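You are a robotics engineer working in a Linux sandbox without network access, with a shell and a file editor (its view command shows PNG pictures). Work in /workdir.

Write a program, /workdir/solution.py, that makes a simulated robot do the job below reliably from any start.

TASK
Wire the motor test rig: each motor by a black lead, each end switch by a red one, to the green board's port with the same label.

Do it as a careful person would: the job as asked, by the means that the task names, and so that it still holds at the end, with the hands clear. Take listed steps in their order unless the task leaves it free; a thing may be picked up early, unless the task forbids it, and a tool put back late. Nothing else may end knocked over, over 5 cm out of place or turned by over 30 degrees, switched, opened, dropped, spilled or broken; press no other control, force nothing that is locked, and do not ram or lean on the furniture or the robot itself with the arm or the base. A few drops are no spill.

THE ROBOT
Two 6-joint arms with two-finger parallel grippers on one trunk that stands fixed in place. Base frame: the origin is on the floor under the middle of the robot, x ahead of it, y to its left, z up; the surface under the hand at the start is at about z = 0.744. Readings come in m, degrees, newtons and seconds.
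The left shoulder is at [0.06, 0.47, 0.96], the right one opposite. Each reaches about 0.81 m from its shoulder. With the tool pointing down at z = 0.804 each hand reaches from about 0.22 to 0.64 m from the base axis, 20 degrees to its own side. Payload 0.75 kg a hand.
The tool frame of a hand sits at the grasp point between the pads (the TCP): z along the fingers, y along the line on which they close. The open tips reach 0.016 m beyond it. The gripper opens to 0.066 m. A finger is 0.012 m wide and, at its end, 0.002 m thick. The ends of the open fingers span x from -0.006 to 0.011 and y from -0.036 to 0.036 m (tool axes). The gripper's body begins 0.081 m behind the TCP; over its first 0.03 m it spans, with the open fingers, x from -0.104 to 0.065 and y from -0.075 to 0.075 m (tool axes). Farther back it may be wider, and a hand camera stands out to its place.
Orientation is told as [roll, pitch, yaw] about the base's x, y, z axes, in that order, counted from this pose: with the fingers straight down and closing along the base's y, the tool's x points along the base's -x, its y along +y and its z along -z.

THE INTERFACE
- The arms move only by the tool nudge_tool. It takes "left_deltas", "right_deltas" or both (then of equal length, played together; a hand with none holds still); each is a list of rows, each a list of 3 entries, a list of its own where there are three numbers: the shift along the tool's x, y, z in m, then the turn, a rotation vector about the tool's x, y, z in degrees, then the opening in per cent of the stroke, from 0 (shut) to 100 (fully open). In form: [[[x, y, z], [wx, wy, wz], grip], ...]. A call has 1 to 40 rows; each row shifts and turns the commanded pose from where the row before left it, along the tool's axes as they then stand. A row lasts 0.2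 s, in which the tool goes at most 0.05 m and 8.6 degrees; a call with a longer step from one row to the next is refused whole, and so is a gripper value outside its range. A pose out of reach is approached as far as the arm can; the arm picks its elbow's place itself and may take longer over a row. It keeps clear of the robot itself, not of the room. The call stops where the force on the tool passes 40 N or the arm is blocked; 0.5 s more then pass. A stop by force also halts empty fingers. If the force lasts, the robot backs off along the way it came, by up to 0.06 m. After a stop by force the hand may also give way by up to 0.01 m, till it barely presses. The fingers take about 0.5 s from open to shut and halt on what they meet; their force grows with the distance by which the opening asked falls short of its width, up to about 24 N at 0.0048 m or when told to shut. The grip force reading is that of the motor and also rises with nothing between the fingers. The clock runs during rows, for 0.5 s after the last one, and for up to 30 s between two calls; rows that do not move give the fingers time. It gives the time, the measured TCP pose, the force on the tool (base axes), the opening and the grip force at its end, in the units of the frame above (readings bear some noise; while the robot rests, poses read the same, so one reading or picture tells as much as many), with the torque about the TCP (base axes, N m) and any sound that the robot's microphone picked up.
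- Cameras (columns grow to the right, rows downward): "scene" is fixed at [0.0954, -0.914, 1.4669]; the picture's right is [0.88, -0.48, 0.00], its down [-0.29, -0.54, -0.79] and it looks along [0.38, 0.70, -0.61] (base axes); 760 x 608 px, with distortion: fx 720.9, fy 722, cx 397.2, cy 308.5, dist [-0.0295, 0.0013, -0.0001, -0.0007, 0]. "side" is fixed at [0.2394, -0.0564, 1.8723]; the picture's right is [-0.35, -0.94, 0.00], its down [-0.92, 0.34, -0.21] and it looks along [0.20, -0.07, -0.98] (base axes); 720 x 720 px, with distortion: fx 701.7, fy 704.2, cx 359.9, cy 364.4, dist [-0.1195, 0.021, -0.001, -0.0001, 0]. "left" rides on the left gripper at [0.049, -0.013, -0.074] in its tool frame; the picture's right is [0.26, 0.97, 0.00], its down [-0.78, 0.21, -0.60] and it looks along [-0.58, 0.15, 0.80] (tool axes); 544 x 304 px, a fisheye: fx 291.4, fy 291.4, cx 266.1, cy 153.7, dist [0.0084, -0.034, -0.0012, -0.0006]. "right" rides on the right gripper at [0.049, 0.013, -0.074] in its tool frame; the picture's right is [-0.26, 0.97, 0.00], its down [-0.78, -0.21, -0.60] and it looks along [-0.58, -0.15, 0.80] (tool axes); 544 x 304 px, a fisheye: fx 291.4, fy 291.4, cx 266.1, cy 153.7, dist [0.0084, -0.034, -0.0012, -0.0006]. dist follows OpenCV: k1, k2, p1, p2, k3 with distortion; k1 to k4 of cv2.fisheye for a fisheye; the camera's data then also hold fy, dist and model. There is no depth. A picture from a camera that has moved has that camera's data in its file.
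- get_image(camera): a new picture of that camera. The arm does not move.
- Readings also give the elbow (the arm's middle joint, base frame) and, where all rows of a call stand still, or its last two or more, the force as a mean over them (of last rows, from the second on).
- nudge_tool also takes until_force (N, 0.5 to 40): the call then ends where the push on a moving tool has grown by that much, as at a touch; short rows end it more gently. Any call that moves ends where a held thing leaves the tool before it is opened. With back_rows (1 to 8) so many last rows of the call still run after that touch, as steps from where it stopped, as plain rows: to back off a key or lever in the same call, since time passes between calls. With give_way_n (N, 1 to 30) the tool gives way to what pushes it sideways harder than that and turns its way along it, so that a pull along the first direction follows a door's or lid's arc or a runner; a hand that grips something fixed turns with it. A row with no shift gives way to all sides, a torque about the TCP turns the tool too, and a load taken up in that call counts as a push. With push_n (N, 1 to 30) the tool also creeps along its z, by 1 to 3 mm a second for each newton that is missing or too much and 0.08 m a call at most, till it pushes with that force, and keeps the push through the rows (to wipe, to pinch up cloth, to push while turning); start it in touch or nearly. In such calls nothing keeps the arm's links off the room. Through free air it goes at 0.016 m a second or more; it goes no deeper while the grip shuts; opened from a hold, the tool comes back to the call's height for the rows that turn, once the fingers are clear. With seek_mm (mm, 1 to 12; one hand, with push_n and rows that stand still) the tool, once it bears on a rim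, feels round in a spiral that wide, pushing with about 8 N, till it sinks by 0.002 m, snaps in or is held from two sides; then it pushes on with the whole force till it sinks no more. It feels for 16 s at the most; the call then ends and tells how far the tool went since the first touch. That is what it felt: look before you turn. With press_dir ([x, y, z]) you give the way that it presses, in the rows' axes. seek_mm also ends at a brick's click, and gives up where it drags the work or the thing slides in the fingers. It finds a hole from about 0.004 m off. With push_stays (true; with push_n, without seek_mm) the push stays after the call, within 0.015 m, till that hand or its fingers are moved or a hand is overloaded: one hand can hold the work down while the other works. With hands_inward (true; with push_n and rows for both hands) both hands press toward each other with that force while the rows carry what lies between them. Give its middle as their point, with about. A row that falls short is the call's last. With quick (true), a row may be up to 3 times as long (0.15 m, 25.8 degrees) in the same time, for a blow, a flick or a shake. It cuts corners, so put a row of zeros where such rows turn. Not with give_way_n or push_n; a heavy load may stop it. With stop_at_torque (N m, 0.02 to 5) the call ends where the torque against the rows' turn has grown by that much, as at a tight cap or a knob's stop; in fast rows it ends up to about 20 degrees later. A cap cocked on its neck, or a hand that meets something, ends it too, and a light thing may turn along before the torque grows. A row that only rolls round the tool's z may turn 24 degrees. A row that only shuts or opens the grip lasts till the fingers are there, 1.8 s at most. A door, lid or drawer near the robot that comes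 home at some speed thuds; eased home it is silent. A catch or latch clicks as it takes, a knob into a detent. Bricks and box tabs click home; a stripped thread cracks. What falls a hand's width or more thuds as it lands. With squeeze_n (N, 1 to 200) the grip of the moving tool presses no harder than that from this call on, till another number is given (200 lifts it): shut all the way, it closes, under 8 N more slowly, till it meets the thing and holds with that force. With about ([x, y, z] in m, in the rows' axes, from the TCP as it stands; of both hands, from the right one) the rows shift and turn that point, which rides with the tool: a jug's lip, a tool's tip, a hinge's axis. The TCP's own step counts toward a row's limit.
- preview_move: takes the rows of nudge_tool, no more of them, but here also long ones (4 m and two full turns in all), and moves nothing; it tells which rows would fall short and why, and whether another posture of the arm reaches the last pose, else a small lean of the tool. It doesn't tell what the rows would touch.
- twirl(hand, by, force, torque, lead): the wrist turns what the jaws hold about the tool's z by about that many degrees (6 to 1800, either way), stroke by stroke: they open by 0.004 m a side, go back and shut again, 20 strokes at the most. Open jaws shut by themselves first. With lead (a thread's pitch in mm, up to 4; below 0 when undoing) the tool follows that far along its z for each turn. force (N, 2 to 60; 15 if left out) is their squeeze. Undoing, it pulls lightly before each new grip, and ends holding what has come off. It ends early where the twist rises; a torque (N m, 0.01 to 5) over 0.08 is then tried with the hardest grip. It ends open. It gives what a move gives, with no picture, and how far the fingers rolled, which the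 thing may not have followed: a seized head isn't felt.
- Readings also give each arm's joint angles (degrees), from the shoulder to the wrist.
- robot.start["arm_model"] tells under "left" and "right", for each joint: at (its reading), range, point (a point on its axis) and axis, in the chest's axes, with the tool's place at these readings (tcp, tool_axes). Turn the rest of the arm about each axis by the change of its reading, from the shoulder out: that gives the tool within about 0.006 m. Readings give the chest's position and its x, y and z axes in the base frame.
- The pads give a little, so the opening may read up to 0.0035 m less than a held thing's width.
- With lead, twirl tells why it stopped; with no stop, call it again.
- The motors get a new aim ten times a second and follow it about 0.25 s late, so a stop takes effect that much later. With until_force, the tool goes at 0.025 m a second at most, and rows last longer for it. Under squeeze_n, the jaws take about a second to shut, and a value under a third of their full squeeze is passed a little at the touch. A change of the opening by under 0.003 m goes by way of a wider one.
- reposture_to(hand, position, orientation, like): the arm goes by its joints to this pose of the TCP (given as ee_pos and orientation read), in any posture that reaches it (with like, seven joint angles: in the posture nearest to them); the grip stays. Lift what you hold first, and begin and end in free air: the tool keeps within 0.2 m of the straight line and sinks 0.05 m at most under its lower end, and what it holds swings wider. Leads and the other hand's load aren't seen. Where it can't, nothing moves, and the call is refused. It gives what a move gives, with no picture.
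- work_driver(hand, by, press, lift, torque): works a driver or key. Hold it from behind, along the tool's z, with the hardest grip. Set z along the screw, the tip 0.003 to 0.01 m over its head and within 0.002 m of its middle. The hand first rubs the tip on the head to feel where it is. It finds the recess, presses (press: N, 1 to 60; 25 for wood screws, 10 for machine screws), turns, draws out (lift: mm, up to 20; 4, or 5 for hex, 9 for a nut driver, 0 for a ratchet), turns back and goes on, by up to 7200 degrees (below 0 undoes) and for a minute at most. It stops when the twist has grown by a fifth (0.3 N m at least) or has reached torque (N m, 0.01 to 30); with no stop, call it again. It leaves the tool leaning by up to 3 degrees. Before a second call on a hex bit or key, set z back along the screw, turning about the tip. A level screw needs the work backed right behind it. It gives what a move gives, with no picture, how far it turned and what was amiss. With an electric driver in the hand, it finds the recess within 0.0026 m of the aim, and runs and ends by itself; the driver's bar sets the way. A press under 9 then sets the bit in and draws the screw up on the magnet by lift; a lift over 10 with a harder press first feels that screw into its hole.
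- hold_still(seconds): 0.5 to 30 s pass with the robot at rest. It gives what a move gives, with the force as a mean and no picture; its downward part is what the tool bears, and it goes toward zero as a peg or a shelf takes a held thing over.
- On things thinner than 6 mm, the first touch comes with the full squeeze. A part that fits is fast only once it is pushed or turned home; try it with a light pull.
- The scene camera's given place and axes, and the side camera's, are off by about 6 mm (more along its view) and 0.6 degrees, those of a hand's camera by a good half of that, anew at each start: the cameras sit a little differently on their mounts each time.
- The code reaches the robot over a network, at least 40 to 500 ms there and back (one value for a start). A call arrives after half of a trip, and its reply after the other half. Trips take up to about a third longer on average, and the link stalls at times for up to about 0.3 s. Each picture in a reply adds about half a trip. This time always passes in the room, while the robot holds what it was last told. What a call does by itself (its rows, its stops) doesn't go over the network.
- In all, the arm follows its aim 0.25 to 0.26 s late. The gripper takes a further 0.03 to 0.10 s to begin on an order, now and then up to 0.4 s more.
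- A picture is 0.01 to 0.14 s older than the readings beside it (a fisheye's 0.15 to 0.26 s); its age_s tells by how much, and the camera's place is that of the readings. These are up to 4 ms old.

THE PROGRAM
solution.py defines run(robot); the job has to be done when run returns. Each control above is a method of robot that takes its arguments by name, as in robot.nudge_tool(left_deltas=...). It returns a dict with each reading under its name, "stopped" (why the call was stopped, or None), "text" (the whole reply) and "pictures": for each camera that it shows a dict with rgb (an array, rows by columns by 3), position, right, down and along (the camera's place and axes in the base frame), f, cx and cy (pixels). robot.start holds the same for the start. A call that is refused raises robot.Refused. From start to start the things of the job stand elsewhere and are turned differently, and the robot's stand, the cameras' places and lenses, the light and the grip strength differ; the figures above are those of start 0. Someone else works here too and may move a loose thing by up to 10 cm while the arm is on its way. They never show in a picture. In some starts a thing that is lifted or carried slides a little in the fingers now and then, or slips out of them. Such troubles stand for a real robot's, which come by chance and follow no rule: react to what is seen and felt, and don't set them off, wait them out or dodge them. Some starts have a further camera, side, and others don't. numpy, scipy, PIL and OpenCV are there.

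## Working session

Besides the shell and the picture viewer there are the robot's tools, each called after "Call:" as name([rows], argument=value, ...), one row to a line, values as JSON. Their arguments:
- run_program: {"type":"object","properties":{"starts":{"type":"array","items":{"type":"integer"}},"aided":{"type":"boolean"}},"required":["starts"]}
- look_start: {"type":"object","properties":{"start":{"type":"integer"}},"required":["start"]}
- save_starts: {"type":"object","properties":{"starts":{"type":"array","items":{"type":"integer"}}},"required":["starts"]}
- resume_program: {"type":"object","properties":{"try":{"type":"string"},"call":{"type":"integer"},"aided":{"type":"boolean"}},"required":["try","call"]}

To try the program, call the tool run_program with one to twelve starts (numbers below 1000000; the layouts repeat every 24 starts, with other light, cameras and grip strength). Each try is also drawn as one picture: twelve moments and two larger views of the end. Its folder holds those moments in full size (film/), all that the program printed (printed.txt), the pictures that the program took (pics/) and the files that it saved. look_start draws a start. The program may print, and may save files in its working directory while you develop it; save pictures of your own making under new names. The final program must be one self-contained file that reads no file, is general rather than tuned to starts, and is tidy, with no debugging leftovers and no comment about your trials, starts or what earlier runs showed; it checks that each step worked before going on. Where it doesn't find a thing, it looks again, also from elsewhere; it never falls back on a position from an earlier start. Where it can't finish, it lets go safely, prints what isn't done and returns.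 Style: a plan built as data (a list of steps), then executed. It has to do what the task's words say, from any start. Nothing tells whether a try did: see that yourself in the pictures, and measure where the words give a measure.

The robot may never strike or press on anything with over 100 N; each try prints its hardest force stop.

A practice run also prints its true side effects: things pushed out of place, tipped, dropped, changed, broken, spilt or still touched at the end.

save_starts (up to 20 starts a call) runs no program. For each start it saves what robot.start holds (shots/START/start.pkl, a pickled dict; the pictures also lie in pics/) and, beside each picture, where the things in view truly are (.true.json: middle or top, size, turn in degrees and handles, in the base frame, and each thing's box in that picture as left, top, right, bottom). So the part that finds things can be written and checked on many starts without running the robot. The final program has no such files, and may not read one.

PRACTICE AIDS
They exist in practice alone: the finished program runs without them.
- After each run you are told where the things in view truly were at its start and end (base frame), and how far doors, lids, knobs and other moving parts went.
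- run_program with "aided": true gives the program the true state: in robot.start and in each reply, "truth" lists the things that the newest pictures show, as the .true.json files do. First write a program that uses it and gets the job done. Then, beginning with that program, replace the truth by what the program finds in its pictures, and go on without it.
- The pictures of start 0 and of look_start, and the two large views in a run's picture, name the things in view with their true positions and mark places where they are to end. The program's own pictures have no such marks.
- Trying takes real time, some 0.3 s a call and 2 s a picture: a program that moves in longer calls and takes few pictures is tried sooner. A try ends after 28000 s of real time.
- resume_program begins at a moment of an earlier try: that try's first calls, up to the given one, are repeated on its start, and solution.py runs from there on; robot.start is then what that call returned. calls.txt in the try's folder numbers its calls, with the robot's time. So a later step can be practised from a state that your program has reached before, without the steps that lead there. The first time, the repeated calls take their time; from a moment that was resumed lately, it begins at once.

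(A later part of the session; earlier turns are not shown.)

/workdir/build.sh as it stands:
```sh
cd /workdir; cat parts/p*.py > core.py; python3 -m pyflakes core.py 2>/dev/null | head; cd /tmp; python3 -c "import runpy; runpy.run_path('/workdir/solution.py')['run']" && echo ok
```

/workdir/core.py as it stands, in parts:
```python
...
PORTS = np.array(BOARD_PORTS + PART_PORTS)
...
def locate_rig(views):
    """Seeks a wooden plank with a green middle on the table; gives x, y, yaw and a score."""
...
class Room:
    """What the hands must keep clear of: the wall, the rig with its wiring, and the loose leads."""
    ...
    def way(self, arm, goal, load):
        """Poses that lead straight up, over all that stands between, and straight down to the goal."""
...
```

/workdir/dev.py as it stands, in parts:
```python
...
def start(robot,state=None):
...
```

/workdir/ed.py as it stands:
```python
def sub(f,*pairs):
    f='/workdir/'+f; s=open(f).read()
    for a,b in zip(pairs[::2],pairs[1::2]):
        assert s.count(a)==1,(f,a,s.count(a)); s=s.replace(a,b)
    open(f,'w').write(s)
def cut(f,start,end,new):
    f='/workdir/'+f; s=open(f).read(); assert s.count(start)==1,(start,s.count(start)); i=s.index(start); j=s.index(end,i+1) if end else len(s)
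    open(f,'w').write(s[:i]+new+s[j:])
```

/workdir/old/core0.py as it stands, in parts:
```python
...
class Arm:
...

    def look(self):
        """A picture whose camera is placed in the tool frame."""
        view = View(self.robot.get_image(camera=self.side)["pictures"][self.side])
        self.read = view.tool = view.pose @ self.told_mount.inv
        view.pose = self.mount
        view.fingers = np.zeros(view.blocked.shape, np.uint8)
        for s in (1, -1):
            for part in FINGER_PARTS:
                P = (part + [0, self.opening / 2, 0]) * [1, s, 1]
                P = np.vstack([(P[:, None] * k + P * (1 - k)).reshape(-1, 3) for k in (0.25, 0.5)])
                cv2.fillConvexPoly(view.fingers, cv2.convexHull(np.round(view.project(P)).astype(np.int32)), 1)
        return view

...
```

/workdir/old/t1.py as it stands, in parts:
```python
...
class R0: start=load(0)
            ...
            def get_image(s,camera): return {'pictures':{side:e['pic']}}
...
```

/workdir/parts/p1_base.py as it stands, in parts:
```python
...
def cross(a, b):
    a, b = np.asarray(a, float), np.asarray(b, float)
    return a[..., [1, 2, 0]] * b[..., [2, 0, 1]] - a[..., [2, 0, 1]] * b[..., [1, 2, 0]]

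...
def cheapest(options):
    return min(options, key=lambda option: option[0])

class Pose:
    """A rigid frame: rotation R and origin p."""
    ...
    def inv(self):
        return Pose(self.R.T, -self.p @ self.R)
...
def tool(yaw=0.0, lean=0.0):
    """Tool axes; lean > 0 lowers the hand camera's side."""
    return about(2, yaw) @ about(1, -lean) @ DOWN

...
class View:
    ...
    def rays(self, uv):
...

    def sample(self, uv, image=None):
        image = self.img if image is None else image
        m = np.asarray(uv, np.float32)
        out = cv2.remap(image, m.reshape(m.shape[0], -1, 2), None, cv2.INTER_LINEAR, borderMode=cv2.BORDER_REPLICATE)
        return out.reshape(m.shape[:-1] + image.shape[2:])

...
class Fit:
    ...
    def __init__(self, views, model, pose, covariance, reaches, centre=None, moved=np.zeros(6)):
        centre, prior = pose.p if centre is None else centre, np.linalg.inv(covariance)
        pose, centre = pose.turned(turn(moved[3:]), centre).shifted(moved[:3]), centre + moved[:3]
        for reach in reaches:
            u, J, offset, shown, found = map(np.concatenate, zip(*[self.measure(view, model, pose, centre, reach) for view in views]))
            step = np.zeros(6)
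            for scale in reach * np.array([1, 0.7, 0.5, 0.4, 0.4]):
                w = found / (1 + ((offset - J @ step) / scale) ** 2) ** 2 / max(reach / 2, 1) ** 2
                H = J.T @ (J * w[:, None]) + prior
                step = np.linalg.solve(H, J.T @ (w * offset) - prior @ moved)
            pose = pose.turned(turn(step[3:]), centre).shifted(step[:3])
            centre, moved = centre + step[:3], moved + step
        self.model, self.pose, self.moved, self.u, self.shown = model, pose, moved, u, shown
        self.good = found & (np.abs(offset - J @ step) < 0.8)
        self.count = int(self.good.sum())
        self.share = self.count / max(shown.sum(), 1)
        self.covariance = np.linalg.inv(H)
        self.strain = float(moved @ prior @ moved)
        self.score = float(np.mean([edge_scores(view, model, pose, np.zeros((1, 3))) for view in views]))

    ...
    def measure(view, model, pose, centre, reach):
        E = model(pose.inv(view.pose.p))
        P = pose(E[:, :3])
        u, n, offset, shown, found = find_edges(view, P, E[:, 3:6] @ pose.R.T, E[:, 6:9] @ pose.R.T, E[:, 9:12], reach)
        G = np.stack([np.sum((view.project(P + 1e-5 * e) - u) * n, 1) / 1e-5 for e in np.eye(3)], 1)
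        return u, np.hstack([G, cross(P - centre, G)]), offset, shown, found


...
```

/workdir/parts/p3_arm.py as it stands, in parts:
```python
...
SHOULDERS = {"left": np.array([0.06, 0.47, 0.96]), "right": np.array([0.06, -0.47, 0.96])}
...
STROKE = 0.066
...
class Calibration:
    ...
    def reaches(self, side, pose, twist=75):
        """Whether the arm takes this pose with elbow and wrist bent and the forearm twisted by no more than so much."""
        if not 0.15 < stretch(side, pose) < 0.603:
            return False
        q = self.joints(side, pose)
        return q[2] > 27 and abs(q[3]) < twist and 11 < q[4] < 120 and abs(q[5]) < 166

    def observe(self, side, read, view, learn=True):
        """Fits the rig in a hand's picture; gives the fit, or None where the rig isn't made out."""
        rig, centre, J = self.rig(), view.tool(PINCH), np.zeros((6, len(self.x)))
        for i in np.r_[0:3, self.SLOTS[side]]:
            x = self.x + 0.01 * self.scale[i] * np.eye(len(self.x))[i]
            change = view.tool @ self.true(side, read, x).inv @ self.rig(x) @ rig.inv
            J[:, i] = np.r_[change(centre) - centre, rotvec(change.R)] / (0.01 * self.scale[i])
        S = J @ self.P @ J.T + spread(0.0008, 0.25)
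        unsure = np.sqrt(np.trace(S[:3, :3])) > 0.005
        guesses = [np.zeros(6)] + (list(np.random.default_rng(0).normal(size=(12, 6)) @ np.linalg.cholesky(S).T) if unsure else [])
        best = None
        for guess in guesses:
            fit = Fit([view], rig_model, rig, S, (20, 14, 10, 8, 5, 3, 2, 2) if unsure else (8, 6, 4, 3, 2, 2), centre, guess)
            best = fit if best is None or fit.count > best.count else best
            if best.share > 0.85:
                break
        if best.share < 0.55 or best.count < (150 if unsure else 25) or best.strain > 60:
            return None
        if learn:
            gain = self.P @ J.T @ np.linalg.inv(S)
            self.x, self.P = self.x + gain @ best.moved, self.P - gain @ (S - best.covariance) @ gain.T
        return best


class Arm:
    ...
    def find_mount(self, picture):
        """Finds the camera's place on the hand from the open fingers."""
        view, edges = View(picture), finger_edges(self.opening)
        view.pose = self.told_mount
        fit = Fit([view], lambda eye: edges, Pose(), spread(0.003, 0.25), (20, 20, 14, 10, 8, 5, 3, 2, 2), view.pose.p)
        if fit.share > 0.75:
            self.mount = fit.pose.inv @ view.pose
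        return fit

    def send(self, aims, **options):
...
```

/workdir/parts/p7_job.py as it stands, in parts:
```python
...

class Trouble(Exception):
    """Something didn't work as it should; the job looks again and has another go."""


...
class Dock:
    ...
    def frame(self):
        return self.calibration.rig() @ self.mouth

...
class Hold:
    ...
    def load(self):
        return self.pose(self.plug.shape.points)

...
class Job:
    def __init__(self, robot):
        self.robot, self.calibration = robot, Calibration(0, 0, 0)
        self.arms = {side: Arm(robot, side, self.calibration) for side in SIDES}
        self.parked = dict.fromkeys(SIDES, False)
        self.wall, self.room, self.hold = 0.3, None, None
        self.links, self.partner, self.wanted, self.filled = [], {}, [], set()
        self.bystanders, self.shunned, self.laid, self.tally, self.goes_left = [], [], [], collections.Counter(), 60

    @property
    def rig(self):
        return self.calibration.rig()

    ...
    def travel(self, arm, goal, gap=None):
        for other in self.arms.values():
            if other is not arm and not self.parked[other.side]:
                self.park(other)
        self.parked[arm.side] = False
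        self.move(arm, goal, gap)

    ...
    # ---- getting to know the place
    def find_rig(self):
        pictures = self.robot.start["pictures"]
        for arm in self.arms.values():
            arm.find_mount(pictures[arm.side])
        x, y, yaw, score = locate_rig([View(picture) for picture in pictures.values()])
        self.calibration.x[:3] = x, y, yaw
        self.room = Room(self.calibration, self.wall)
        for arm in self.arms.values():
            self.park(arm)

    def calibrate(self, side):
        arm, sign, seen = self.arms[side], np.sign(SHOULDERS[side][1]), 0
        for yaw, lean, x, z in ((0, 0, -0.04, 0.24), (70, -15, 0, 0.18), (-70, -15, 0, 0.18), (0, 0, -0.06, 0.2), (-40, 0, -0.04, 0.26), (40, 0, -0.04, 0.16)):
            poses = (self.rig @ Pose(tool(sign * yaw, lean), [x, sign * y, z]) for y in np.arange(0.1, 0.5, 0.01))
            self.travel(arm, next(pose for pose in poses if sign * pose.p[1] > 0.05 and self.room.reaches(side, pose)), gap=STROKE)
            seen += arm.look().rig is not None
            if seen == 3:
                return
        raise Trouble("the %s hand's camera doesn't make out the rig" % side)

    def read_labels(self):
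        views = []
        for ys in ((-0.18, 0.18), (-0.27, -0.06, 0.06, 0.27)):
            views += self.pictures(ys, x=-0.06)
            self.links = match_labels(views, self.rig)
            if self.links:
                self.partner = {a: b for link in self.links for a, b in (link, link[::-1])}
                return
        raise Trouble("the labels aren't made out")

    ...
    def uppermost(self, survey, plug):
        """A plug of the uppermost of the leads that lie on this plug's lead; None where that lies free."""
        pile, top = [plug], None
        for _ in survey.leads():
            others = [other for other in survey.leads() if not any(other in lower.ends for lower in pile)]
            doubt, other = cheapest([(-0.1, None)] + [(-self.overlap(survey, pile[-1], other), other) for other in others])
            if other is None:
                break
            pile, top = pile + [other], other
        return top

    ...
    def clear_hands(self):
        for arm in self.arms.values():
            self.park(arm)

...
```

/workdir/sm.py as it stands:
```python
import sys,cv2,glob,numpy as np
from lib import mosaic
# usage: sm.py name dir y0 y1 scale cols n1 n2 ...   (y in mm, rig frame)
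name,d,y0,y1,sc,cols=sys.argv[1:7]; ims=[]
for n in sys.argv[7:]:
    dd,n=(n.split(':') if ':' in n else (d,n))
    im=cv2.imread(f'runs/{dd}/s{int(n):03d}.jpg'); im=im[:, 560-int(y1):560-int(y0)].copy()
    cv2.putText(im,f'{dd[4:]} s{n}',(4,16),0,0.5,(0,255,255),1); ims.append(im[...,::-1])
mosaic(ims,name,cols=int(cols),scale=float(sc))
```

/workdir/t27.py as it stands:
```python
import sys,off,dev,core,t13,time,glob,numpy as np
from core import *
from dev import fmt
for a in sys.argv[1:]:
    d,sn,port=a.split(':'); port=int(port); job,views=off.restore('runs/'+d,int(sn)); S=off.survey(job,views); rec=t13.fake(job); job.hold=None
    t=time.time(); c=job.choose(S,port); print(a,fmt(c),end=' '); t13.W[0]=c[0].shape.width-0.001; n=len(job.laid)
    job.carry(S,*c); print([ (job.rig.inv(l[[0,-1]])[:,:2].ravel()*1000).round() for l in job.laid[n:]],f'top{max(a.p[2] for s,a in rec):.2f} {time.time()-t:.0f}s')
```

```bash
cd /workdir && sed -n 421,840p parts/p7_job.py
```

```text
        drawn = np.arange(len(lanes)) < len(spots)
        points = lanes[:, :1] + np.linspace(0, 1.04, 40)[:, None] * np.diff(lanes, axis=1)
        tracks = origin + np.linspace(0, 1, 30)[:, None] * (lanes[:, :1] - origin)
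        gaps_to = lambda line, points=points: cKDTree(line[:, :2]).query(points[..., :2])[0]
        turns = np.array([angle(spot - origin, self.hold.arm.pose(PINCH) * [1, 1, 0] - origin * [1, 1, 0]) for spot in lanes[:, 1]])
        costs = np.linalg.norm(lanes.mean(1) - np.vstack([plug.middle, plug.lead]).mean(0), axis=1) / 0.12
        costs += drawn * ((turns / 35) ** 2 + 3 * (self.rig.inv(lanes[:, 0])[:, 0] < 0.11))
        for other in self.room.plugs:
            if other not in plug.ends:
                gaps = gaps_to(other.line)
                earlier = other.tether is not None or spared in other.ends or plug.wide > other.wide
                costs += np.clip(1.5 - gaps.min(1) / 0.02, 0, 1) * (40 if earlier else 2.5) / len(other.ends)
                costs += np.clip(1.5 - gaps[:, [0, 1, 2, 3, -5, -4, -3, -2, -1]].min(1) / 0.03, 0, 1) * 5 / len(other.ends)
                costs += 2 * (gaps_to(other.middle[None]).min(1) < 0.02)
                costs += drawn * (gaps_to(other.line, tracks).min(1) < 0.012) * (8 if earlier else 4) / len(other.ends)
        for lane in self.laid:
            costs += 3 * (gaps_to(lane).mean(1) < 0.02)
        ends = np.array([sorted(lane, key=lambda end: -self.towards(port) * end[1]) for lane in lanes])
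        away = np.min([np.linalg.norm((ends[:, 0] - SHOULDERS[side])[:, :2], axis=1) for side in self.pluggers(port) or SIDES], 0)
        costs += np.maximum(away - 0.6, 0) / 0.012 + [self.tail_cost(port, *lane) for lane in ends]
        costs += KINK_COST * (plug.wide & ~drawn & (ends != lanes).any((1, 2)))
        return [(costs[i], *lanes[i], PEELED if drawn[i] else HUNG) for i in np.argsort(costs)]

    # ---- handling a plug
    def look_at_lying(self, arm, plug, within):
        fit = plug_at_rest(arm.look(), plug.shape, plug.pose, within)
        if fit.score > 0.5:
            plug.pose, plug.shape = fit.pose, fit.model
        return fit.score > 0.5

    def pick(self, plug, side, first):
        """Takes the plug after two closer looks, by about that grasp; tells whether it is held fit for plugging in."""
        arm = self.arms[side]
        pose = first.pose(plug)
        self.travel(arm, self.room.kept_off(pose.shifted(0.06 * (UP if pose.R[2, 0] > 0 else -pose.R[:, 2]))), gap=0.045)
        if not self.look_at_lying(arm, plug, 0.009) and not self.failures(plug):
            raise Trouble("the plug isn't where it was seen")
        alike = lambda grasps: [other for other in grasps if np.linalg.norm(rotvec(other.R.T @ first.R)) < 0.5]
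        straight = [other for other in alike(STRAIGHT_GRASPS) if first.straight and other.swing < first.swing + 8]
        moving = [other for other in alike(MOVING_GRASPS) if other.R[2, 2] > first.R[2, 2] - 0.25]
        choices = (self.room.best_grasp(side, plug, grasps, yaw_of(side, arm.pose))[2] for grasps in (straight, moving, MOVING_GRASPS))
        grasp = next(filter(None, choices), None)
        if grasp is None:
            raise Trouble("there is no room to take the plug")
        goal, turned = self.room.grasp_pose(side, plug, grasp), lambda goal: np.degrees(np.linalg.norm(rotvec(arm.pose.R.T @ goal.R)))
        if turned(goal) > 35:
            self.move(arm, goal.shifted(0.05 * UP))
        arm.settle(goal.shifted(0.02 * UP), tries=1)
        self.look_at_lying(arm, plug, 0.003)
        arm.grip, goal = 100 * grasp.gap(plug) / STROKE, self.room.grasp_pose(side, plug, grasp) or goal
        if turned(goal) > 3 or np.linalg.norm((arm.pose(PINCH) - goal(PINCH))[:2]) > 0.005:
            arm.settle(goal.shifted(0.016 * UP), within=0.003, tries=2)
        self.grip(arm, plug, goal, grasp.twist)
        return grasp.straight

    def grip(self, arm, plug, pose, twist):
        """Shuts the fingers at that pose and lifts the plug; their opening tells how it lies between them."""
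        if not arm.settle(pose):
            raise Trouble(arm.hindrance)
        arm.go(gap=0, rest=4)
        self.hold = Hold(arm, plug, twist)
        if not arm.shift(0.02 * UP, 0.025 * UP, step=0.015, rest=1) or arm.opening < 0.007:
            raise Trouble("the fingers hold no plug")
        plug.shape = min((SHAPES[plug.wide, on_edge] for on_edge in (False, True)), key=lambda shape: abs(arm.opening + 0.001 - shape.width))

    def look_at_held(self):
        """Finds how the held plug sits in the fingers."""
        hold, arm, shape = self.hold, self.hold.arm, self.hold.plug.shape
        hold.check()
        view, likely = arm.look(), Pose(about(1, swing_of(hold.pose)), hold.pose.p * [1, 0, 1])
        fit = plug_in_hand(view, shape, [swung(likely, swing) for swing in hold.swings], likely)
        x, _, z = fit.pose.inv(view.tool(PINCH))
        if fit.score < 0.45 or abs(x) > shape.thick / 2 + 0.004:
            raise Trouble("the held plug isn't made out")
        hold.pose = view.tool.inv @ fit.pose
        hold.swings = range(0, max(round(swing_of(hold.pose)) + 25, 50), 4)
        if not -0.022 < z < -0.006:
            raise Trouble("the plug sits badly in the fingers")

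    def let_go(self, gap, away):
        arm, self.hold = self.hold.arm, None
        arm.go(gap=gap, rest=3, squeeze_n=200)
        arm.shift(0.02 * away, 0.03 * away, step=0.015, rest=1)

    @contextlib.contextmanager
    def before_port(self, arm, dock, held, gap=None):
        """Brings the hand down before a port, leaning it on the way, and afterwards out again; gives the leans."""
        leans = dock.leans(arm.side, held)
        if not leans or swing_of(held) - leans[-1] > FLATTEST + 8:
            raise Trouble("the port is out of the arm's reach")
        way = [dock.hand_at(dock.high, lean, held) for lean in leans] + [dock.hand_at(dock.low, leans[-1], held)]
        self.travel(arm, way[0], gap)
        try:
            if not arm.go(*way[1:-1], step=0.025, rest=1):
                raise Trouble(arm.hindrance)
            yield leans
        finally:
            arm.anchor()
            arm.go(*way[::-1], step=0.025)

    def set_upright(self, dock, lean, depth):
        """Hooks the plug's tip that deep behind an edge and draws the eased fingers over it, so that the plug swings between them.

        The arm gives under the load, so each step starts from the swing that the hand's place tells.
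        The hand also rises as its joints turn back for the first step; by how much is learnt for each arm."""
        hold, arm, shape = self.hold, self.hold.arm, self.hold.plug.shape
        edge, swing, lag = dock.back + (shape.nose_size[0] / 2, 0, 0), swing_of(hold.pose), 0.003
        behind = lambda x, z, swing: dock.hand_at(edge + (x, 0, z), lean, swung(hold.pose, swing))
        gap = lambda pose, swing: dock.frame.inv(pose(swung(hold.pose, swing)(shape.nose)))[:, 0].min() - dock.back[0]
        clear = 0.004 - 0.00003 * (swing - lean)
        arm.settle(behind(-0.01, 0.011, swing), tries=1)
        arm.settle(behind(0.005, 0.009, swing), tries=1)
        arm.look()
        arm.settle(behind(clear, 0.005, swing), within=0.002, tries=2, point=hold.tip)
        arm.settle(behind(clear, -0.006, swing), within=0.0013, tries=3, point=hold.tip, step=0.004)
        hold.check()
        arm.go(squeeze_n=3, rest=2)
        for step in range(10):
            aim = max(swing - 14, lean - 6)
            goal = behind(0, -np.interp(aim - lean, (-6, 15), (0.005, depth)), (swing + aim) / 2)
            lead = (gap(goal, aim) + lag) * dock.frame.R[:, 0] + arm.rise * 0.5 ** step * UP
            arm.settle(goal.shifted(-lead), tries=1, step=0.003, free=False)
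            if step == 0:
                arm.rise = np.clip(arm.rise + 0.6 * (arm.pose(PINCH) - goal(PINCH))[2] - 0.0003, 0, 0.006)
            lag = np.clip(lag + 0.6 * gap(arm.pose, aim), 0, 0.008)
            swing = next((less for less in np.arange(swing, lean - 20, -1) if gap(arm.pose, less) > 0), lean - 20)
            if swing < lean - 1:
                break
        arm.go(squeeze_n=200, rest=3)
        arm.settle(behind(0.001, 0.008, swing), tries=1, step=0.005)
        hold.pose = swung(hold.pose, swing)

    def press_home(self, dock, lean):
        """Steps the upright plug down into the slot, anew where it lands on the rim, and pushes; tells whether it has snapped."""
        hold, arm, snaps = self.hold, self.hold.arm, self.hold.arm.heard.count("snap")
        over, tip = lambda z: dock.hand_at(z * UP, lean, hold.pose), lambda: dock.frame.inv(arm.pose(hold.tip))
        for within in (0.0009, 0.001, 0.0012, 0.0015, np.inf):
            arm.settle(over(0.009), tries=1)
            hold.check()
            arm.look()
            arm.settle(over(0.0055), over(0.0025), tries=1, step=0.004)
            if np.abs(tip()[:2]).max() < within and arm.settle(over(-0.005), tries=1, step=0.002, free=False) and tip()[2] < -0.0023:
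                break
        arm.go(rest=5, push_n=14, seek_mm=3, press_dir=(-UP @ arm.aim.R).tolist())
        return arm.heard.count("snap") > snaps

    def stand_up(self, dock, leans):
        """Swings the held plug till a look shows it about upright; gives the hand's lean for plugging it in."""
        hold, arm, lean = self.hold, self.hold.arm, leans[-1]
        for allowed, depth in ((5, 0.006), (8, 0.007), (11, 0.008), (14, 0.008), (14, None)):
            self.look_at_held()
            swing = swing_of(hold.pose)
            if not leans[0] - 15 < swing < lean + (FLATTEST + 8 if depth else allowed):
                break
            if not arm.go(dock.hand_at(dock.low, lean, hold.pose), step=0.025):
                raise Trouble(arm.hindrance)
            if swing < lean + allowed:
                return np.clip(swing, leans[0], lean + 2)
            self.set_upright(dock, lean, depth)
            self.back_off(dock, lean)
        raise Trouble("the plug can't be set upright")

    def back_off(self, dock, lean):
        self.hold.arm.go(*(dock.hand_at(tip, lean, self.hold.pose) for tip in (dock.low, dock.high)), step=0.025, rest=1)

    def plug_in(self, port):
        """Sets the held plug upright and pushes it into the port; after a miss, it may have toppled in the fingers."""
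        hold, arm = self.hold, self.hold.arm
        *first, last = self.docks(port, hold.plug.shape.on_edge)
        self.look_at_held()
        for dock in first:
            with self.before_port(arm, dock, hold.pose) as leans:
                hold.port = port
                self.stand_up(dock, leans)
        with self.before_port(arm, last, hold.pose) as leans:
            hold.port = port
            for _ in range(3):
                if self.press_home(last, self.stand_up(last, leans)):
                    self.filled.add(port)
                    self.room = Room(self.calibration, self.wall, self.filled, self.arches)
                    return self.let_go(hold.plug.shape.width + 0.01, -arm.pose.R[:, 2])
                hold.swings = range(-40, 110, 4)
                arm.shift(0.015 * UP, 0.015 * UP, step=0.01, rest=1)
                arm.anchor()
                self.back_off(last, leans[-1])
        raise Trouble("the plug doesn't snap into the port")

    def draw_out(self, port, tail):
        """Takes a plug out of its port again, to lay its lead out afresh; tail is the plug at the other end, if known."""
        if not self.pluggers(port):
            raise Trouble("the port is out of reach")
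        side, (_, swing) = min(self.pluggers(port).items(), key=lambda entry: entry[1])
        arm, dock, shape = self.arms[side], self.docks(port)[0], SHAPES[WIDE[port], False]
        with self.before_port(arm, dock, held_at(swing - FLATTEST, 0.011), gap=shape.width + 0.012) as leans:
            held = held_at(leans[-1], 0.011)
            seated = dock.hand_at(-NOSE * UP, leans[-1], held)
            plug = Plug(seated @ held, shape)
            plug.mate, plug.lead = tail, tail.lead[::-1] if tail else self.rig([(0.16, PORTS[port, 1] - 0.15 * self.towards(port), 0)])
            arm.go(dock.hand_at(dock.low, leans[-1], held), step=0.025)
            arm.settle(seated @ Pose(p=[0, 0, -0.025]), tries=2)
            arm.look()
            self.grip(arm, plug, seated, 0)
            self.hold.port = port
            self.filled.discard(port)

    def laying(self, spot, heading, topple, yaw=None):
        """The cost and the hand's pose for laying the held plug down there, with the hand's yaw near the given one."""
        side = self.hold.arm.side
        return next(((cost, pose) for cost, pose in self.hold.layings(spot, heading, topple)
                     if self.room.takes(side, pose) and (yaw is None or abs(yaw_of(side, pose) - yaw) < 180)), (np.inf, None))

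    def lifting(self, low, tail, lift, budget, heading=None):
        """The cost and the poses of the best arc up from a low pose; with a heading, the tail hangs so as to land flat along it."""
        hold, side = self.hold, self.hold.arm.side
        for cost, pitch, roll, spin in itertools.takewhile(lambda tilt: tilt[0] * lift < budget, TILTS):
            if heading is not None:
                spin -= hold.twist(*hold.arc(low, tail, lift, pitch, roll, 0, count=1), heading)
            if self.room.reaches(side, *hold.arc(low, tail, lift, pitch, roll, spin, count=1), 100):
                way = [self.room.kept_off(pose) for pose in hold.arc(low, tail, lift, pitch, roll, spin)]
                if self.room.follows(side, [low] + way):
                    return cost * lift, way + [way[-1].shifted(0.06 * UP)] * (lift == HUNG)
        return np.inf, []

    def flight(self, up, goal, tail, lift, budget):
        """The cost and the two parts of the lead's way: up and across, and down to the goal."""
        hold, arm, ahead = self.hold, self.hold.arm, unit((goal(PINCH) - tail) * [1, 1, 0])
        cost, down = self.lifting(goal, tail - DRAG * ahead, lift, budget, bearing(ahead) if lift == HUNG else None)
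        across = down and [drawn_in(arm.side, self.room.kept_off(pose), 0.58) for pose in arm.between(up[-1], down[-1], 16)]
        if not across or not self.room.follows(arm.side, across):
            return np.inf, None
        dip = max(angle(hold.nose(pose), UP) - 90 for pose in across)
        return cost + lift * max(dip, 0) / 8, (up + across, down[-2:0:-1] + [goal.shifted(0.015 * UP)])

    def best_lane(self, port, spared):
        """Where to lay the held lead: the tail's spot, the hand's last pose, and the way there if it is lifted on an arc."""
        hold, arm, plug = self.hold, self.hold.arm, self.hold.plug
        origin, ups, topple = plug.mate.pose([0, 0, NOSE]) if plug.mate else plug.lead[-1], {}, (-1) ** len(self.shunned)
        origin = np.r_[origin[:2], TABLE_Z + THICK / 2]
        if hold.port is not None:
            origin = dragged(origin, self.rig(PORTS[hold.port]), REACH[plug.wide] + BODY)
        for lift, short in itertools.product((HUNG, PEELED), (0, 0.3, 0.6)) if hold.port is None else ():
            cost, up = self.lifting(arm.goal, origin + short * (plug.middle - origin), lift, np.inf)
            ups[lift] = cheapest([ups.get(lift, (np.inf, [])), (cost + 3 * short * lift, up)])
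        best = (np.inf, None, self.laying(plug.middle, hold.heading, topple)[1] or hold.taken, None)
        for cost, tail, spot, lift in self.lanes(plug, port, spared, origin, hold.port is None and bool(ups[HUNG][1])):
            heading, forwards = bearing(spot - tail), (spot - tail)[1] * self.towards(port) > 0
            if cost > best[0]:
                break
            effort, up = ups.get(lift, (0, []))
            cost += effort if up else 0
            effort, goal = self.laying(spot, heading, topple) if np.linalg.norm(spot - SHOULDERS[arm.side]) < 0.76 else (np.inf, None)
            if cost + effort < best[0]:
                head = (spot, heading) if forwards else (tail, heading + 180)
                cost += effort + min(self.spot_cost(*head, port), self.handover_cost(spot, port))
                effort, way = self.flight(up, goal, tail, lift, best[0] - cost) if up else (0, None)
                best = cheapest([best, (cost + effort, tail, goal, way)])
        return best[1:]

    def lay_out(self, port, spared):
        """Lays the held lead straight and on top where it serves the port best."""
        arm = self.hold.arm
        arm.anchor()
        tail, goal, way = self.best_lane(port, spared)
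        try:
            if way:
                if not (arm.go(*way[0], step=0.025, sweep=6, rest=10) and arm.go(*way[1], step=0.02, sweep=5, rest=1)):
                    raise Trouble(arm.hindrance)
                arm.settle(goal, tries=2)
                self.let_go(0.036, UP)
        finally:
            if self.hold:
                self.lay_down(goal)
        self.laid += [] if tail is None else [finely(np.array([tail, goal(PINCH)]), 0.005)]

    def swing_round(self, port):
        """Lays the free plug of a half-wired lead, with the lead still stretched, where it serves the port best."""
        hold, arm, plug = self.hold, self.hold.arm, self.hold.plug
        loose, options = self.room.loose_points(plug), []
        for beyond, chord in itertools.product((-0.025, 0, 0.02), range(-70, 71, 5)):
            x, y, _ = PORTS[plug.tether] + (REACH[plug.wide] + beyond) * about(2, chord)[:, 0]
            spot = self.rig([x, y, THICK / 2])
            cost = np.linalg.norm(spot - plug.middle) / 0.08 + abs(beyond) / 0.02 + 4 * (chord * self.towards(port) < 0)
            for points, fine, near in zip(loose, (8, 3), (0.04, 0.028)):
                cost += fine * (np.linalg.norm(points - spot, axis=1).min(initial=1) < near)
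            cost += 3 * any(np.linalg.norm(spot - other) < 0.025 for other in self.shunned)
            options += [(cost + abs(off) / 25, spot, chord + off, 1 if chord > 0 else -1) for off in range(-45, 46, 15) if 0.115 < x < self.wall - 0.04]
        best = (np.inf, hold.taken)
        for cost, spot, heading, topple in sorted(options, key=lambda option: option[0]):
            if cost > best[0]:
                break
            effort, goal = self.laying(spot, heading, topple, yaw_of(arm.side, hold.taken) + wrapped(heading - hold.heading))
            if goal:
                best = cheapest([best, (cost + effort + self.spot_cost(spot, heading, port), goal)])
        self.lay_down(best[1])

    def lay_down(self, goal):
        arm = self.hold.arm
        try:
            self.travel(arm, goal.shifted(0.03 * UP))
            arm.settle(goal, tries=2)
        finally:
            self.let_go(0.036, UP)

    def put_away(self, port, spared=None):
        """Frees the hand of a plug that hasn't gone into a port."""
        if self.hold is None:
            return
        self.shunned.append(self.hold.plug.middle)
        if self.hold.arm.opening < 0.007:
            self.let_go(0.036, UP)
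        elif self.hold.plug.tether is None:
            self.tally["laid", port] += spared is None
            self.lay_out(port, spared)
        else:
            self.swing_round(port)

    # ---- the steps of the plan
    def carry(self, survey, plug, port, side, grasp, spared=None):
        """Takes a plug and plugs it into the port if the grasp allows; else lays it where it serves better."""
        self.bystanders = [other.middle for other in survey.plugs if other.tether is None and other not in plug.ends]
        try:
            if self.pick(plug, side, grasp):
                self.plug_in(port)
        except Trouble:
            self.shunned += [] if self.hold else [plug.middle]
            raise
        finally:
            self.put_away(port, spared)

    def advance(self, port):
        """One go at filling a port."""
        survey, tether = self.survey(port), self.partner[port]
        if tether not in self.filled:
            return self.carry(survey, *self.choose(survey, port))
        plug, grasp = survey.hanging_on(tether), None
        self.tally["tries", port] += 1
        if plug and self.tally["tries", port] <= 5:
            cost, side, grasp = self.straight_way(plug, port)
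            if cost > 7:
                effort, other_side, other_grasp = self.moving_way(plug, port)
                _, side, grasp = cheapest([(cost, side, grasp), (effort + 7, other_side, other_grasp)])
        if grasp:
            return self.carry(survey, plug, port, side, grasp)
        self.tally["tries", port] = 0
        try:
            self.draw_out(tether, plug)
        finally:
            self.put_away(tether)

    def fill(self, *ports):
        """Goes on till these ports have their plugs, and so have all that were filled before."""
        self.wanted += ports
        while not self.filled.issuperset(self.wanted):
            if self.goes_left == 0:
                raise Trouble("too many goes have failed")
            self.goes_left -= 1
            try:
                self.advance(next(port for port in self.wanted if port not in self.filled))
            except (Trouble, self.robot.Refused) as trouble:
                print("Another go is needed:", trouble)
            if any("pop" in arm.heard for arm in self.arms.values()):
                self.check_ports()

    def verify(self):
        """Looks at all ports, and fills those again that have lost their plug."""
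        self.check_ports()
        while not self.filled.issuperset(self.wanted):
            self.fill()
            self.check_ports()

    def clear_hands(self):
        for arm in self.arms.values():
            self.park(arm)

    def give_up(self):
        """Lays down what is held and takes the hands out of the way, as far as that still works."""
        with contextlib.suppress(Trouble, self.robot.Refused):
            if self.hold:
                self.lay_down(self.hold.taken)
        with contextlib.suppress(Trouble, self.robot.Refused):
            if self.room:
                self.clear_hands()

    def execute(self, plan):
        for step, *arguments in plan:
            getattr(self, step)(*arguments)


def port_name(port):
    x, y, _ = PORTS[port]
    kind = "board's" if port < len(BOARD_PORTS) else "motor's" if WIDE[port] else "switch's"
    return "the %s port %.0f mm %s of the rig's middle" % (kind, 1000 * abs(y), "left" if y > 0 else "right")


PREPARATION = [("find_rig",), ("calibrate", "left"), ("calibrate", "right"), ("read_labels",)]


def wiring_plan(links):
    """The steps that wire these pairs of a part's port and the board's port.

    The red leads come first, as the black ones will stand in front of their ports; both begin at the board,
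    so that neither has to pass the other. The black leads follow from the middle outwards, each from its motor."""
    red = [link for link in links if not WIDE[link[0]]]
    black = sorted((link for link in links if WIDE[link[0]]), key=lambda link: abs(PORTS[link[0], 1]))
    ports = [board for _, board in red] + [switch for switch, _ in red[::-1]] + [port for link in black for port in link]
    return [("fill", port) for port in ports] + [("verify",), ("clear_hands",)]


def run(robot):
    job = Job(robot)
    try:
        job.execute(PREPARATION)
        job.execute(wiring_plan(job.links))
    except (Trouble, robot.Refused) as trouble:
        print("Stopping:", trouble)
        job.give_up()
    missing = [port for port in range(len(PORTS)) if port not in job.filled]
    print("Not done: no plug is in " + ", ".join(map(port_name, missing)) if missing else "All six leads are wired.")
```

```bash
cd /workdir; grep -n "rays\|on_plane\|\.force\|learn\b" parts/*.py dev.py off.py t13.py stats.py sm.py t2[5-9].py t31.py | cut -c1-160; cat off.py t13.py
```

```text
parts/p1_base.py:101:    def rays(self, uv):
parts/p1_base.py:111:    def on_plane(self, uv, z):
parts/p1_base.py:112:        d = self.rays(uv)
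parts/p3_arm.py:99:    def observe(self, side, read, view, learn=True):
parts/p3_arm.py:117:        if learn:
parts/p3_arm.py:138:        self.opening, self.force = reply[self.side + "_opening"], np.array(reply[self.side + "_wrist_force"])
parts/p3_arm.py:148:    def look(self, learn=True):
parts/p3_arm.py:161:        view.rig = self.calibration.observe(self.side, self.read, view, learn)
"""offline restore of a job + survey from a run dir"""
import sys,pickle,glob,numpy as np
sys.path.insert(0,'/workdir')
import dev,core
from core import *
class Dummy: pass
def restore(d,sn):
    st=max(f for f in glob.glob(d+'/st[0-9]*.pkl') if int(f.split('/st')[-1][:-4])<=sn) if True else None
    st=sorted((int(f.split('/st')[-1][:-4]),f) for f in glob.glob(d+'/st[0-9]*.pkl') if int(f.split('/st')[-1][:-4])<=sn)[-1][1]
    D=pickle.load(open(st,'rb')); job=Job.__new__(Job); job.arms={}
    for s,x in D.pop('arms').items():
        a=Arm.__new__(Arm); a.__dict__.update(x); job.arms[s]=a
    job.__dict__.update(D); dev.CAL[0]=job.calibration
    views=[dev.loadview(d,n) for n in pickle.load(open(f'{d}/s{sn:03d}.pkl','rb'))['views']]
    return job,views
def survey(job,views):
    tethers={o:-job.towards(o) for o in job.filled if job.partner[o] not in job.filled}
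    S=Survey(views,job.rig,job.wall,job.filled)
    for w in (False,True): S.pair(w,{o:v for o,v in tethers.items() if WIDE[o]==w},job.bystanders)
    job.room=Room(job.calibration,job.wall,job.filled,job.arches,S.plugs)
    return S
import sys,glob,time,copy,off,dev,core,numpy as np
from core import *
from dev import fmt
def fake(job):
    rec=[]
    for arm in job.arms.values():
        def send(aims,arm=arm,**k):
            rec.extend((arm.side,a) for a in aims); arm.aim=aims[-1]; q=joints_of(arm.side,arm.aim); arm.read=pose_of(arm.side,q-lags(q).mean(0))
            if 'seek_mm' in k: arm.heard+='snap'
            arm.opening=max(arm.grip/100*STROKE,W[0]); return True
        arm.send=send; arm.look=lambda:None; arm.adrift=False; arm.slack=np.zeros((2,6)); arm.anchor=lambda:None
    job.look_at_held=lambda *a,**k:None; job.look_at_lying=lambda *a:True; job.look_closely=lambda p:None
    return rec
W=[0.012]
def rng(rec):
    q=np.array([joints_of(s,a) for s,a in rec]); return f'rows {len(rec)} q {q[:,2:].min(0).round()} {q[:,2:].max(0).round()}'
if __name__=='__main__':
  for d in sys.argv[1:]:
    d='runs/'+d; sn=int(sorted(glob.glob(d+'/s[0-9]*.jpg'))[0][-7:-4])
    job,views=off.restore(d,sn); job.laid=[]; job.shunned=[]; job.filled=set(); job.hold=None; job.tally=collections.Counter()
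    S=off.survey(job,views); rec=fake(job); print('==',d,job.rig.p[:2].round(3))
    for port in (5,4,11,10):
        print(port,job.pluggers(port),{s:(job.docks(port,True)[-1].leans(s,held_at(63)) or [0])[-1] for s in SIDES})
    for edge in (False,True):
      for port in (5,4):
        job.filled=set(); S=off.survey(job,views)
        c=[(job.straight_way(p,port),p) for p in S.plugs if not p.wide]; (cost,side,g),p=min(c,key=lambda x:x[0][0])
        if not g: continue
        W[0]=0.010 if edge else 0.012; rec.clear(); t=time.time()
        try: job.carry(S,p,port,side,g)
        except Trouble as e: print('  trouble',e)
        print('  ',port,edge,side,fmt(g),job.filled,rng(rec),job.laid and job.rig.inv(job.laid[-1][[0,-1]])[:,:2].ravel()*1000,f'{time.time()-t:.1f}s')
```

```bash
cd /workdir && awk '{n=length($0); if(n>140)a++; if(n>130)b++; if(n>120)c++} END{print a,b,c}' core.py; df -h /workdir | tail -1; ls runs | tail -14; python3 --version
```

```text
18 57 109
/dev/vda        252G  8.2G   73G  11% /
030_start4
030_start9
031_start25
031_start29
031_start30
031_start31
031_start32
031_start35
031_start36
031_start38
031_start40
031_start42
031_start44
031_start46
Python 3.13.15
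```

```bash
cd /workdir && cp -r parts old/parts_ctx14a && cat > e1.py <<'EOF'
from ed import *
cut('parts/p1_base.py','    def rays(self, uv):','    def sample(self','')
sub('parts/p1_base.py',
'''        self.model, self.pose, self.moved, self.u, self.shown = model, pose, moved, u, shown
        self.good = found & (np.abs(offset - J @ step) < 0.8)
        self.count = int(self.good.sum())
''','''        self.model, self.pose, self.moved = model, pose, moved
        self.count = int(np.sum(found & (np.abs(offset - J @ step) < 0.8)))
''',
'''            u, J, offset, shown, found = map(np.concatenate, zip(*[self.measure(view, model, pose, centre, reach) for view in views]))
''','''            measures = [self.measure(view, model, pose, centre, reach) for view in views]
            J, offset, shown, found = map(np.concatenate, zip(*measures))
''',
'        return u, np.hstack([G, cross(P - centre, G)]), offset, shown, found','        return np.hstack([G, cross(P - centre, G)]), offset, shown, found')
sub('parts/p3_arm.py',
'def observe(self, side, read, view, learn=True):','def observe(self, side, read, view):',
'''        if learn:
            gain = self.P @ J.T @ np.linalg.inv(S)
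            self.x, self.P = self.x + gain @ best.moved, self.P - gain @ (S - best.covariance) @ gain.T
''','''        gain = self.P @ J.T @ np.linalg.inv(S)
        self.x, self.P = self.x + gain @ best.moved, self.P - gain @ (S - best.covariance) @ gain.T
''',
'''        self.opening, self.force = reply[self.side + "_opening"], np.array(reply[self.side + "_wrist_force"])
''','''        self.opening = reply[self.side + "_opening"]
''',
'def look(self, learn=True):','def look(self):',
'self.read, view, learn)','self.read, view)',
'''            self.mount = fit.pose.inv @ view.pose
        return fit
''','''            self.mount = fit.pose.inv @ view.pose
''')
cut('parts/p7_job.py','    def find_rig(self):','    def read_labels(self):','''    def find_rig(self):
        """Finds the rig in the first pictures, else in new ones that are taken with the hands out of the way."""
        pictures = self.robot.start["pictures"]
        for arm in self.arms.values():
            arm.find_mount(pictures[arm.side])
        for _ in range(3):
            *self.calibration.x[:3], score = locate_rig([View(picture) for picture in pictures.values()])
            self.room = Room(self.calibration, self.wall)
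            self.clear_hands()
            if score > 0.1:
                return
            pictures = {camera: self.robot.get_image(camera=camera)["pictures"][camera] for camera in pictures}
        raise Trouble("the rig isn't found")

    def calibrate(self, side):
        """Learns an arm's errors from three different views of the rig."""
        arm, sign, seen = self.arms[side], np.sign(SHOULDERS[side][1]), 0
        for yaw, lean, x, z in CALIBRATION_VIEWS:
            poses = (self.rig @ Pose(tool(sign * yaw, lean), [x, sign * y, z]) for y in np.arange(0.1, 0.5, 0.01))
            pose = next((pose for pose in poses if sign * pose.p[1] > 0.05 and self.room.reaches(side, pose)), None)
            if pose:
                self.travel(arm, pose, gap=STROKE)
                seen += arm.look().rig is not None
            if seen == 3:
                return
        raise Trouble("the %s hand's camera doesn't make out the rig" % side)

''')
sub('parts/p7_job.py',
'''

class Trouble(Exception):''','''
MOST_GOES, MOST_SECONDS = 40, 3600
# Poses from which a hand looks at the rig to learn its arm's errors: yaw, lean, x and z in the rig's frame.
CALIBRATION_VIEWS = [(0, 0, -0.04, 0.24), (70, -15, 0, 0.18), (-70, -15, 0, 0.18),
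                     (0, 0, -0.06, 0.2), (-40, 0, -0.04, 0.26), (40, 0, -0.04, 0.16)]


class Trouble(Exception):''',
'''        self.bystanders, self.shunned, self.laid, self.tally, self.goes_left = [], [], [], collections.Counter(), 60
''','''        self.bystanders = []  # where the other leads' plugs lay when a plug was last taken
        self.shunned = []  # places from which a plug didn't get into a port
        self.laid = []  # the lines along which leads have been laid, the latest last
        self.tally, self.goes_left = collections.Counter(), MOST_GOES
''',
'            doubt, other = cheapest(','            _, other = cheapest(',
'''            if self.goes_left == 0:
''','''            if self.goes_left == 0 or any(arm.reply["t"] > MOST_SECONDS for arm in self.arms.values()):
''',
'''            except (Trouble, self.robot.Refused) as trouble:
                print("Another''','''            except (Trouble, self.robot.Refused, ValueError, LookupError) as trouble:
                print("Another''',
'    x, y, _ = PORTS[port]\n    kind','    y = PORTS[port, 1]\n    kind',
'    except (Trouble, robot.Refused) as trouble:\n        print("Stopping:"','    except Exception as trouble:\n        print("Stopping:"')
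EOF
python3 e1.py && sh build.sh && time python3 t27.py 030_start22:048:5 2>&1 | tail -5; grep -n "'t'" dev.py | head -3; python3 - <<'EOF'
import pickle
s=pickle.load(open('/workdir/shots/3/start.pkl','rb')); print([k for k in s], s['t'])
EOF
```

```text
ok
    ~~~~~~~~~~~~~~~~^^^^^^^^^^^^^^^^^^^
  File "/workdir/core.py", line 1707, in set_upright
    lead = (gap(goal, aim) + lag) * dock.frame.R[:, 0] + arm.rise * 0.5 ** step * UP
                                                         ^^^^^^^^
AttributeError: 'Arm' object has no attribute 'rise'. Did you mean: 'drive'?
29:            r=getattr(s.robot,name)(**k); ST['n']+=1; ST['truth']=r.get('truth') or ST['truth']; ST['t']=r.get('t',ST['t'])
34:                log(f"    #{ST['n']}",name[:3],h[0],len(k.get(h+'_deltas',[])),{a:b for a,b in k.items() if a in('push_n','squeeze_n','seek_mm')} or '',r[h+'_ee_pos'],r[h+'_orientation'],'F',r[h+'_wrist_force'],'op',r[h+'_opening'],'q',r[h+'_joint angles'][4:],'t',r['t'])
114:                if name not in('choose','overlap','grip'): log(f"> #{ST['n']} {name}{fmt(a[:1] if name=='plug_in' else a)}",f"t={ST['t']:.0f} real={time.time()-ST['t0']:.0f} filled={sorted(self.filled)}" if name=='advance' else '')
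['stopped', 'text', 't', 'left_ee_pos', 'left_orientation', 'left_wrist_force', 'left_moment', 'left_opening', 'left_grip_force', 'left_joint angles', 'left_elbow', 'right_ee_pos', 'right_orientation', 'right_wrist_force', 'right_moment', 'right_opening', 'right_grip_force', 'right_joint angles', 'right_elbow', 'chest position', 'chest axes', 'pictures', 'arm_model'] 0.0
real	0m7.288s
user	0m7.355s
sys	0m0.153s
```

```bash
cd /workdir && sed -i 's/a.__dict__.update(x); job.arms\[s\]=a/a.rise=0.0007; a.__dict__.update(x); job.arms[s]=a/' off.py && python3 t27.py 030_start22:048:5 030_start22:484:7 2>&1 | tail -5; python3 - <<'EOF'
import ast
t=ast.parse(open('/workdir/core.py').read())
def walk(n,p=''):
    for c in n.body:
        if isinstance(c,(ast.FunctionDef,ast.ClassDef)):
            if not ast.get_docstring(c) and not c.name.startswith('__'): print(p+c.name+f'({c.end_lineno-c.lineno})',end=' ')
            if isinstance(c,ast.ClassDef): walk(c,c.name+'.')
walk(t)
# unused names
import re,collections
src=open('/workdir/core.py').read(); cnt=collections.Counter(re.findall(r'[A-Za-z_]\w*',src))
names=set()
for n in ast.walk(t):
    if isinstance(n,(ast.FunctionDef,ast.ClassDef)): names.add(n.name)
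    if isinstance(n,ast.Name) and isinstance(n.ctx,ast.Store): names.add(n.id)
    if isinstance(n,ast.Attribute) and isinstance(n.ctx,ast.Store): names.add(n.attr)
print('\nonce:',[n for n in names if cnt[n]==1])
loads={n.attr for n in ast.walk(t) if isinstance(n,ast.Attribute) and isinstance(n.ctx,ast.Load)}
print('attr never loaded',{n.attr for n in ast.walk(t) if isinstance(n,ast.Attribute) and isinstance(n.ctx,ast.Store)}-loads)
for f in ast.walk(t):
    if isinstance(f,ast.FunctionDef):
        st={n.id for n in ast.walk(f) if isinstance(n,ast.Name) and isinstance(n.ctx,ast.Store)}|{a.arg for a in f.args.args+f.args.kwonlyargs}
        ld={n.id for n in ast.walk(f) if isinstance(n,ast.Name) and isinstance(n.ctx,ast.Load)}
        if st-ld-{'_','self'}: print(f.name,st-ld-{'_','self'})
EOF
```

```text
030_start22:048:5 (r[129.5  66.8   5.6]h-88,5,right,Gs88t0c2.7,None) [] top0.99 0s
030_start22:484:7 (B[290.1 421.    5.7]h75,7,left,Gm57t-48c3.2,None) [array([198., 138., 201., 508.])] top1.06 2s
unit(2) cross(2) turn(1) about(4) rotvec(1) wrapped(1) bearing(1) angle(1) cheapest(1) Pose.inv(1) Pose.shifted(1) Pose.turned(1) View(39) View.project(13) View.sample(4) View.shows(1) Fit.measure(5) edge(4) outline(4) rig_edges(7) unhidden(5) rig_heights(4) rig_model(1) PlugShape.edges(37) joints_of(8) pose_of(4) stretch(1) arm_errors(2) finger_edges(5) Calibration.rig(2) Calibration.true(2) Calibration.joints(2) Arm.note(4) Arm.pose(1) Arm.goal(1) Arm.aim_for(1) Arm.drive(3) Arm.go(1) plane_grid(2) Plug.middle(1) Plug.root(1) Plug.ends(1) Plug.meets(2) Survey.best_views(3) Survey.hanging_on(1) finger_points(2) Grasp.pose(1) Grasp.gap(1) Room.off_wall(1) Room.fits(1) Room.takes(1) Room.kept_off(1) held_at(1) swung(1) Dock.frame(1) Hold.check(2) Hold.nose(1) Hold.load(1) Hold.tip(1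) Job(691) Job.rig(1) Job.arches(1) Job.travel(5) Job.move(4) Job.park(2) Job.look_closely(6) Job.read_labels(8) Job.failures(1) Job.look_at_lying(4) Job.let_go(3) Job.back_off(1) Job.lay_down(6) Job.clear_hands(2) Job.execute(2) port_name(3) run(9) 
once: ['__matmul__']
attr never loaded set()
```

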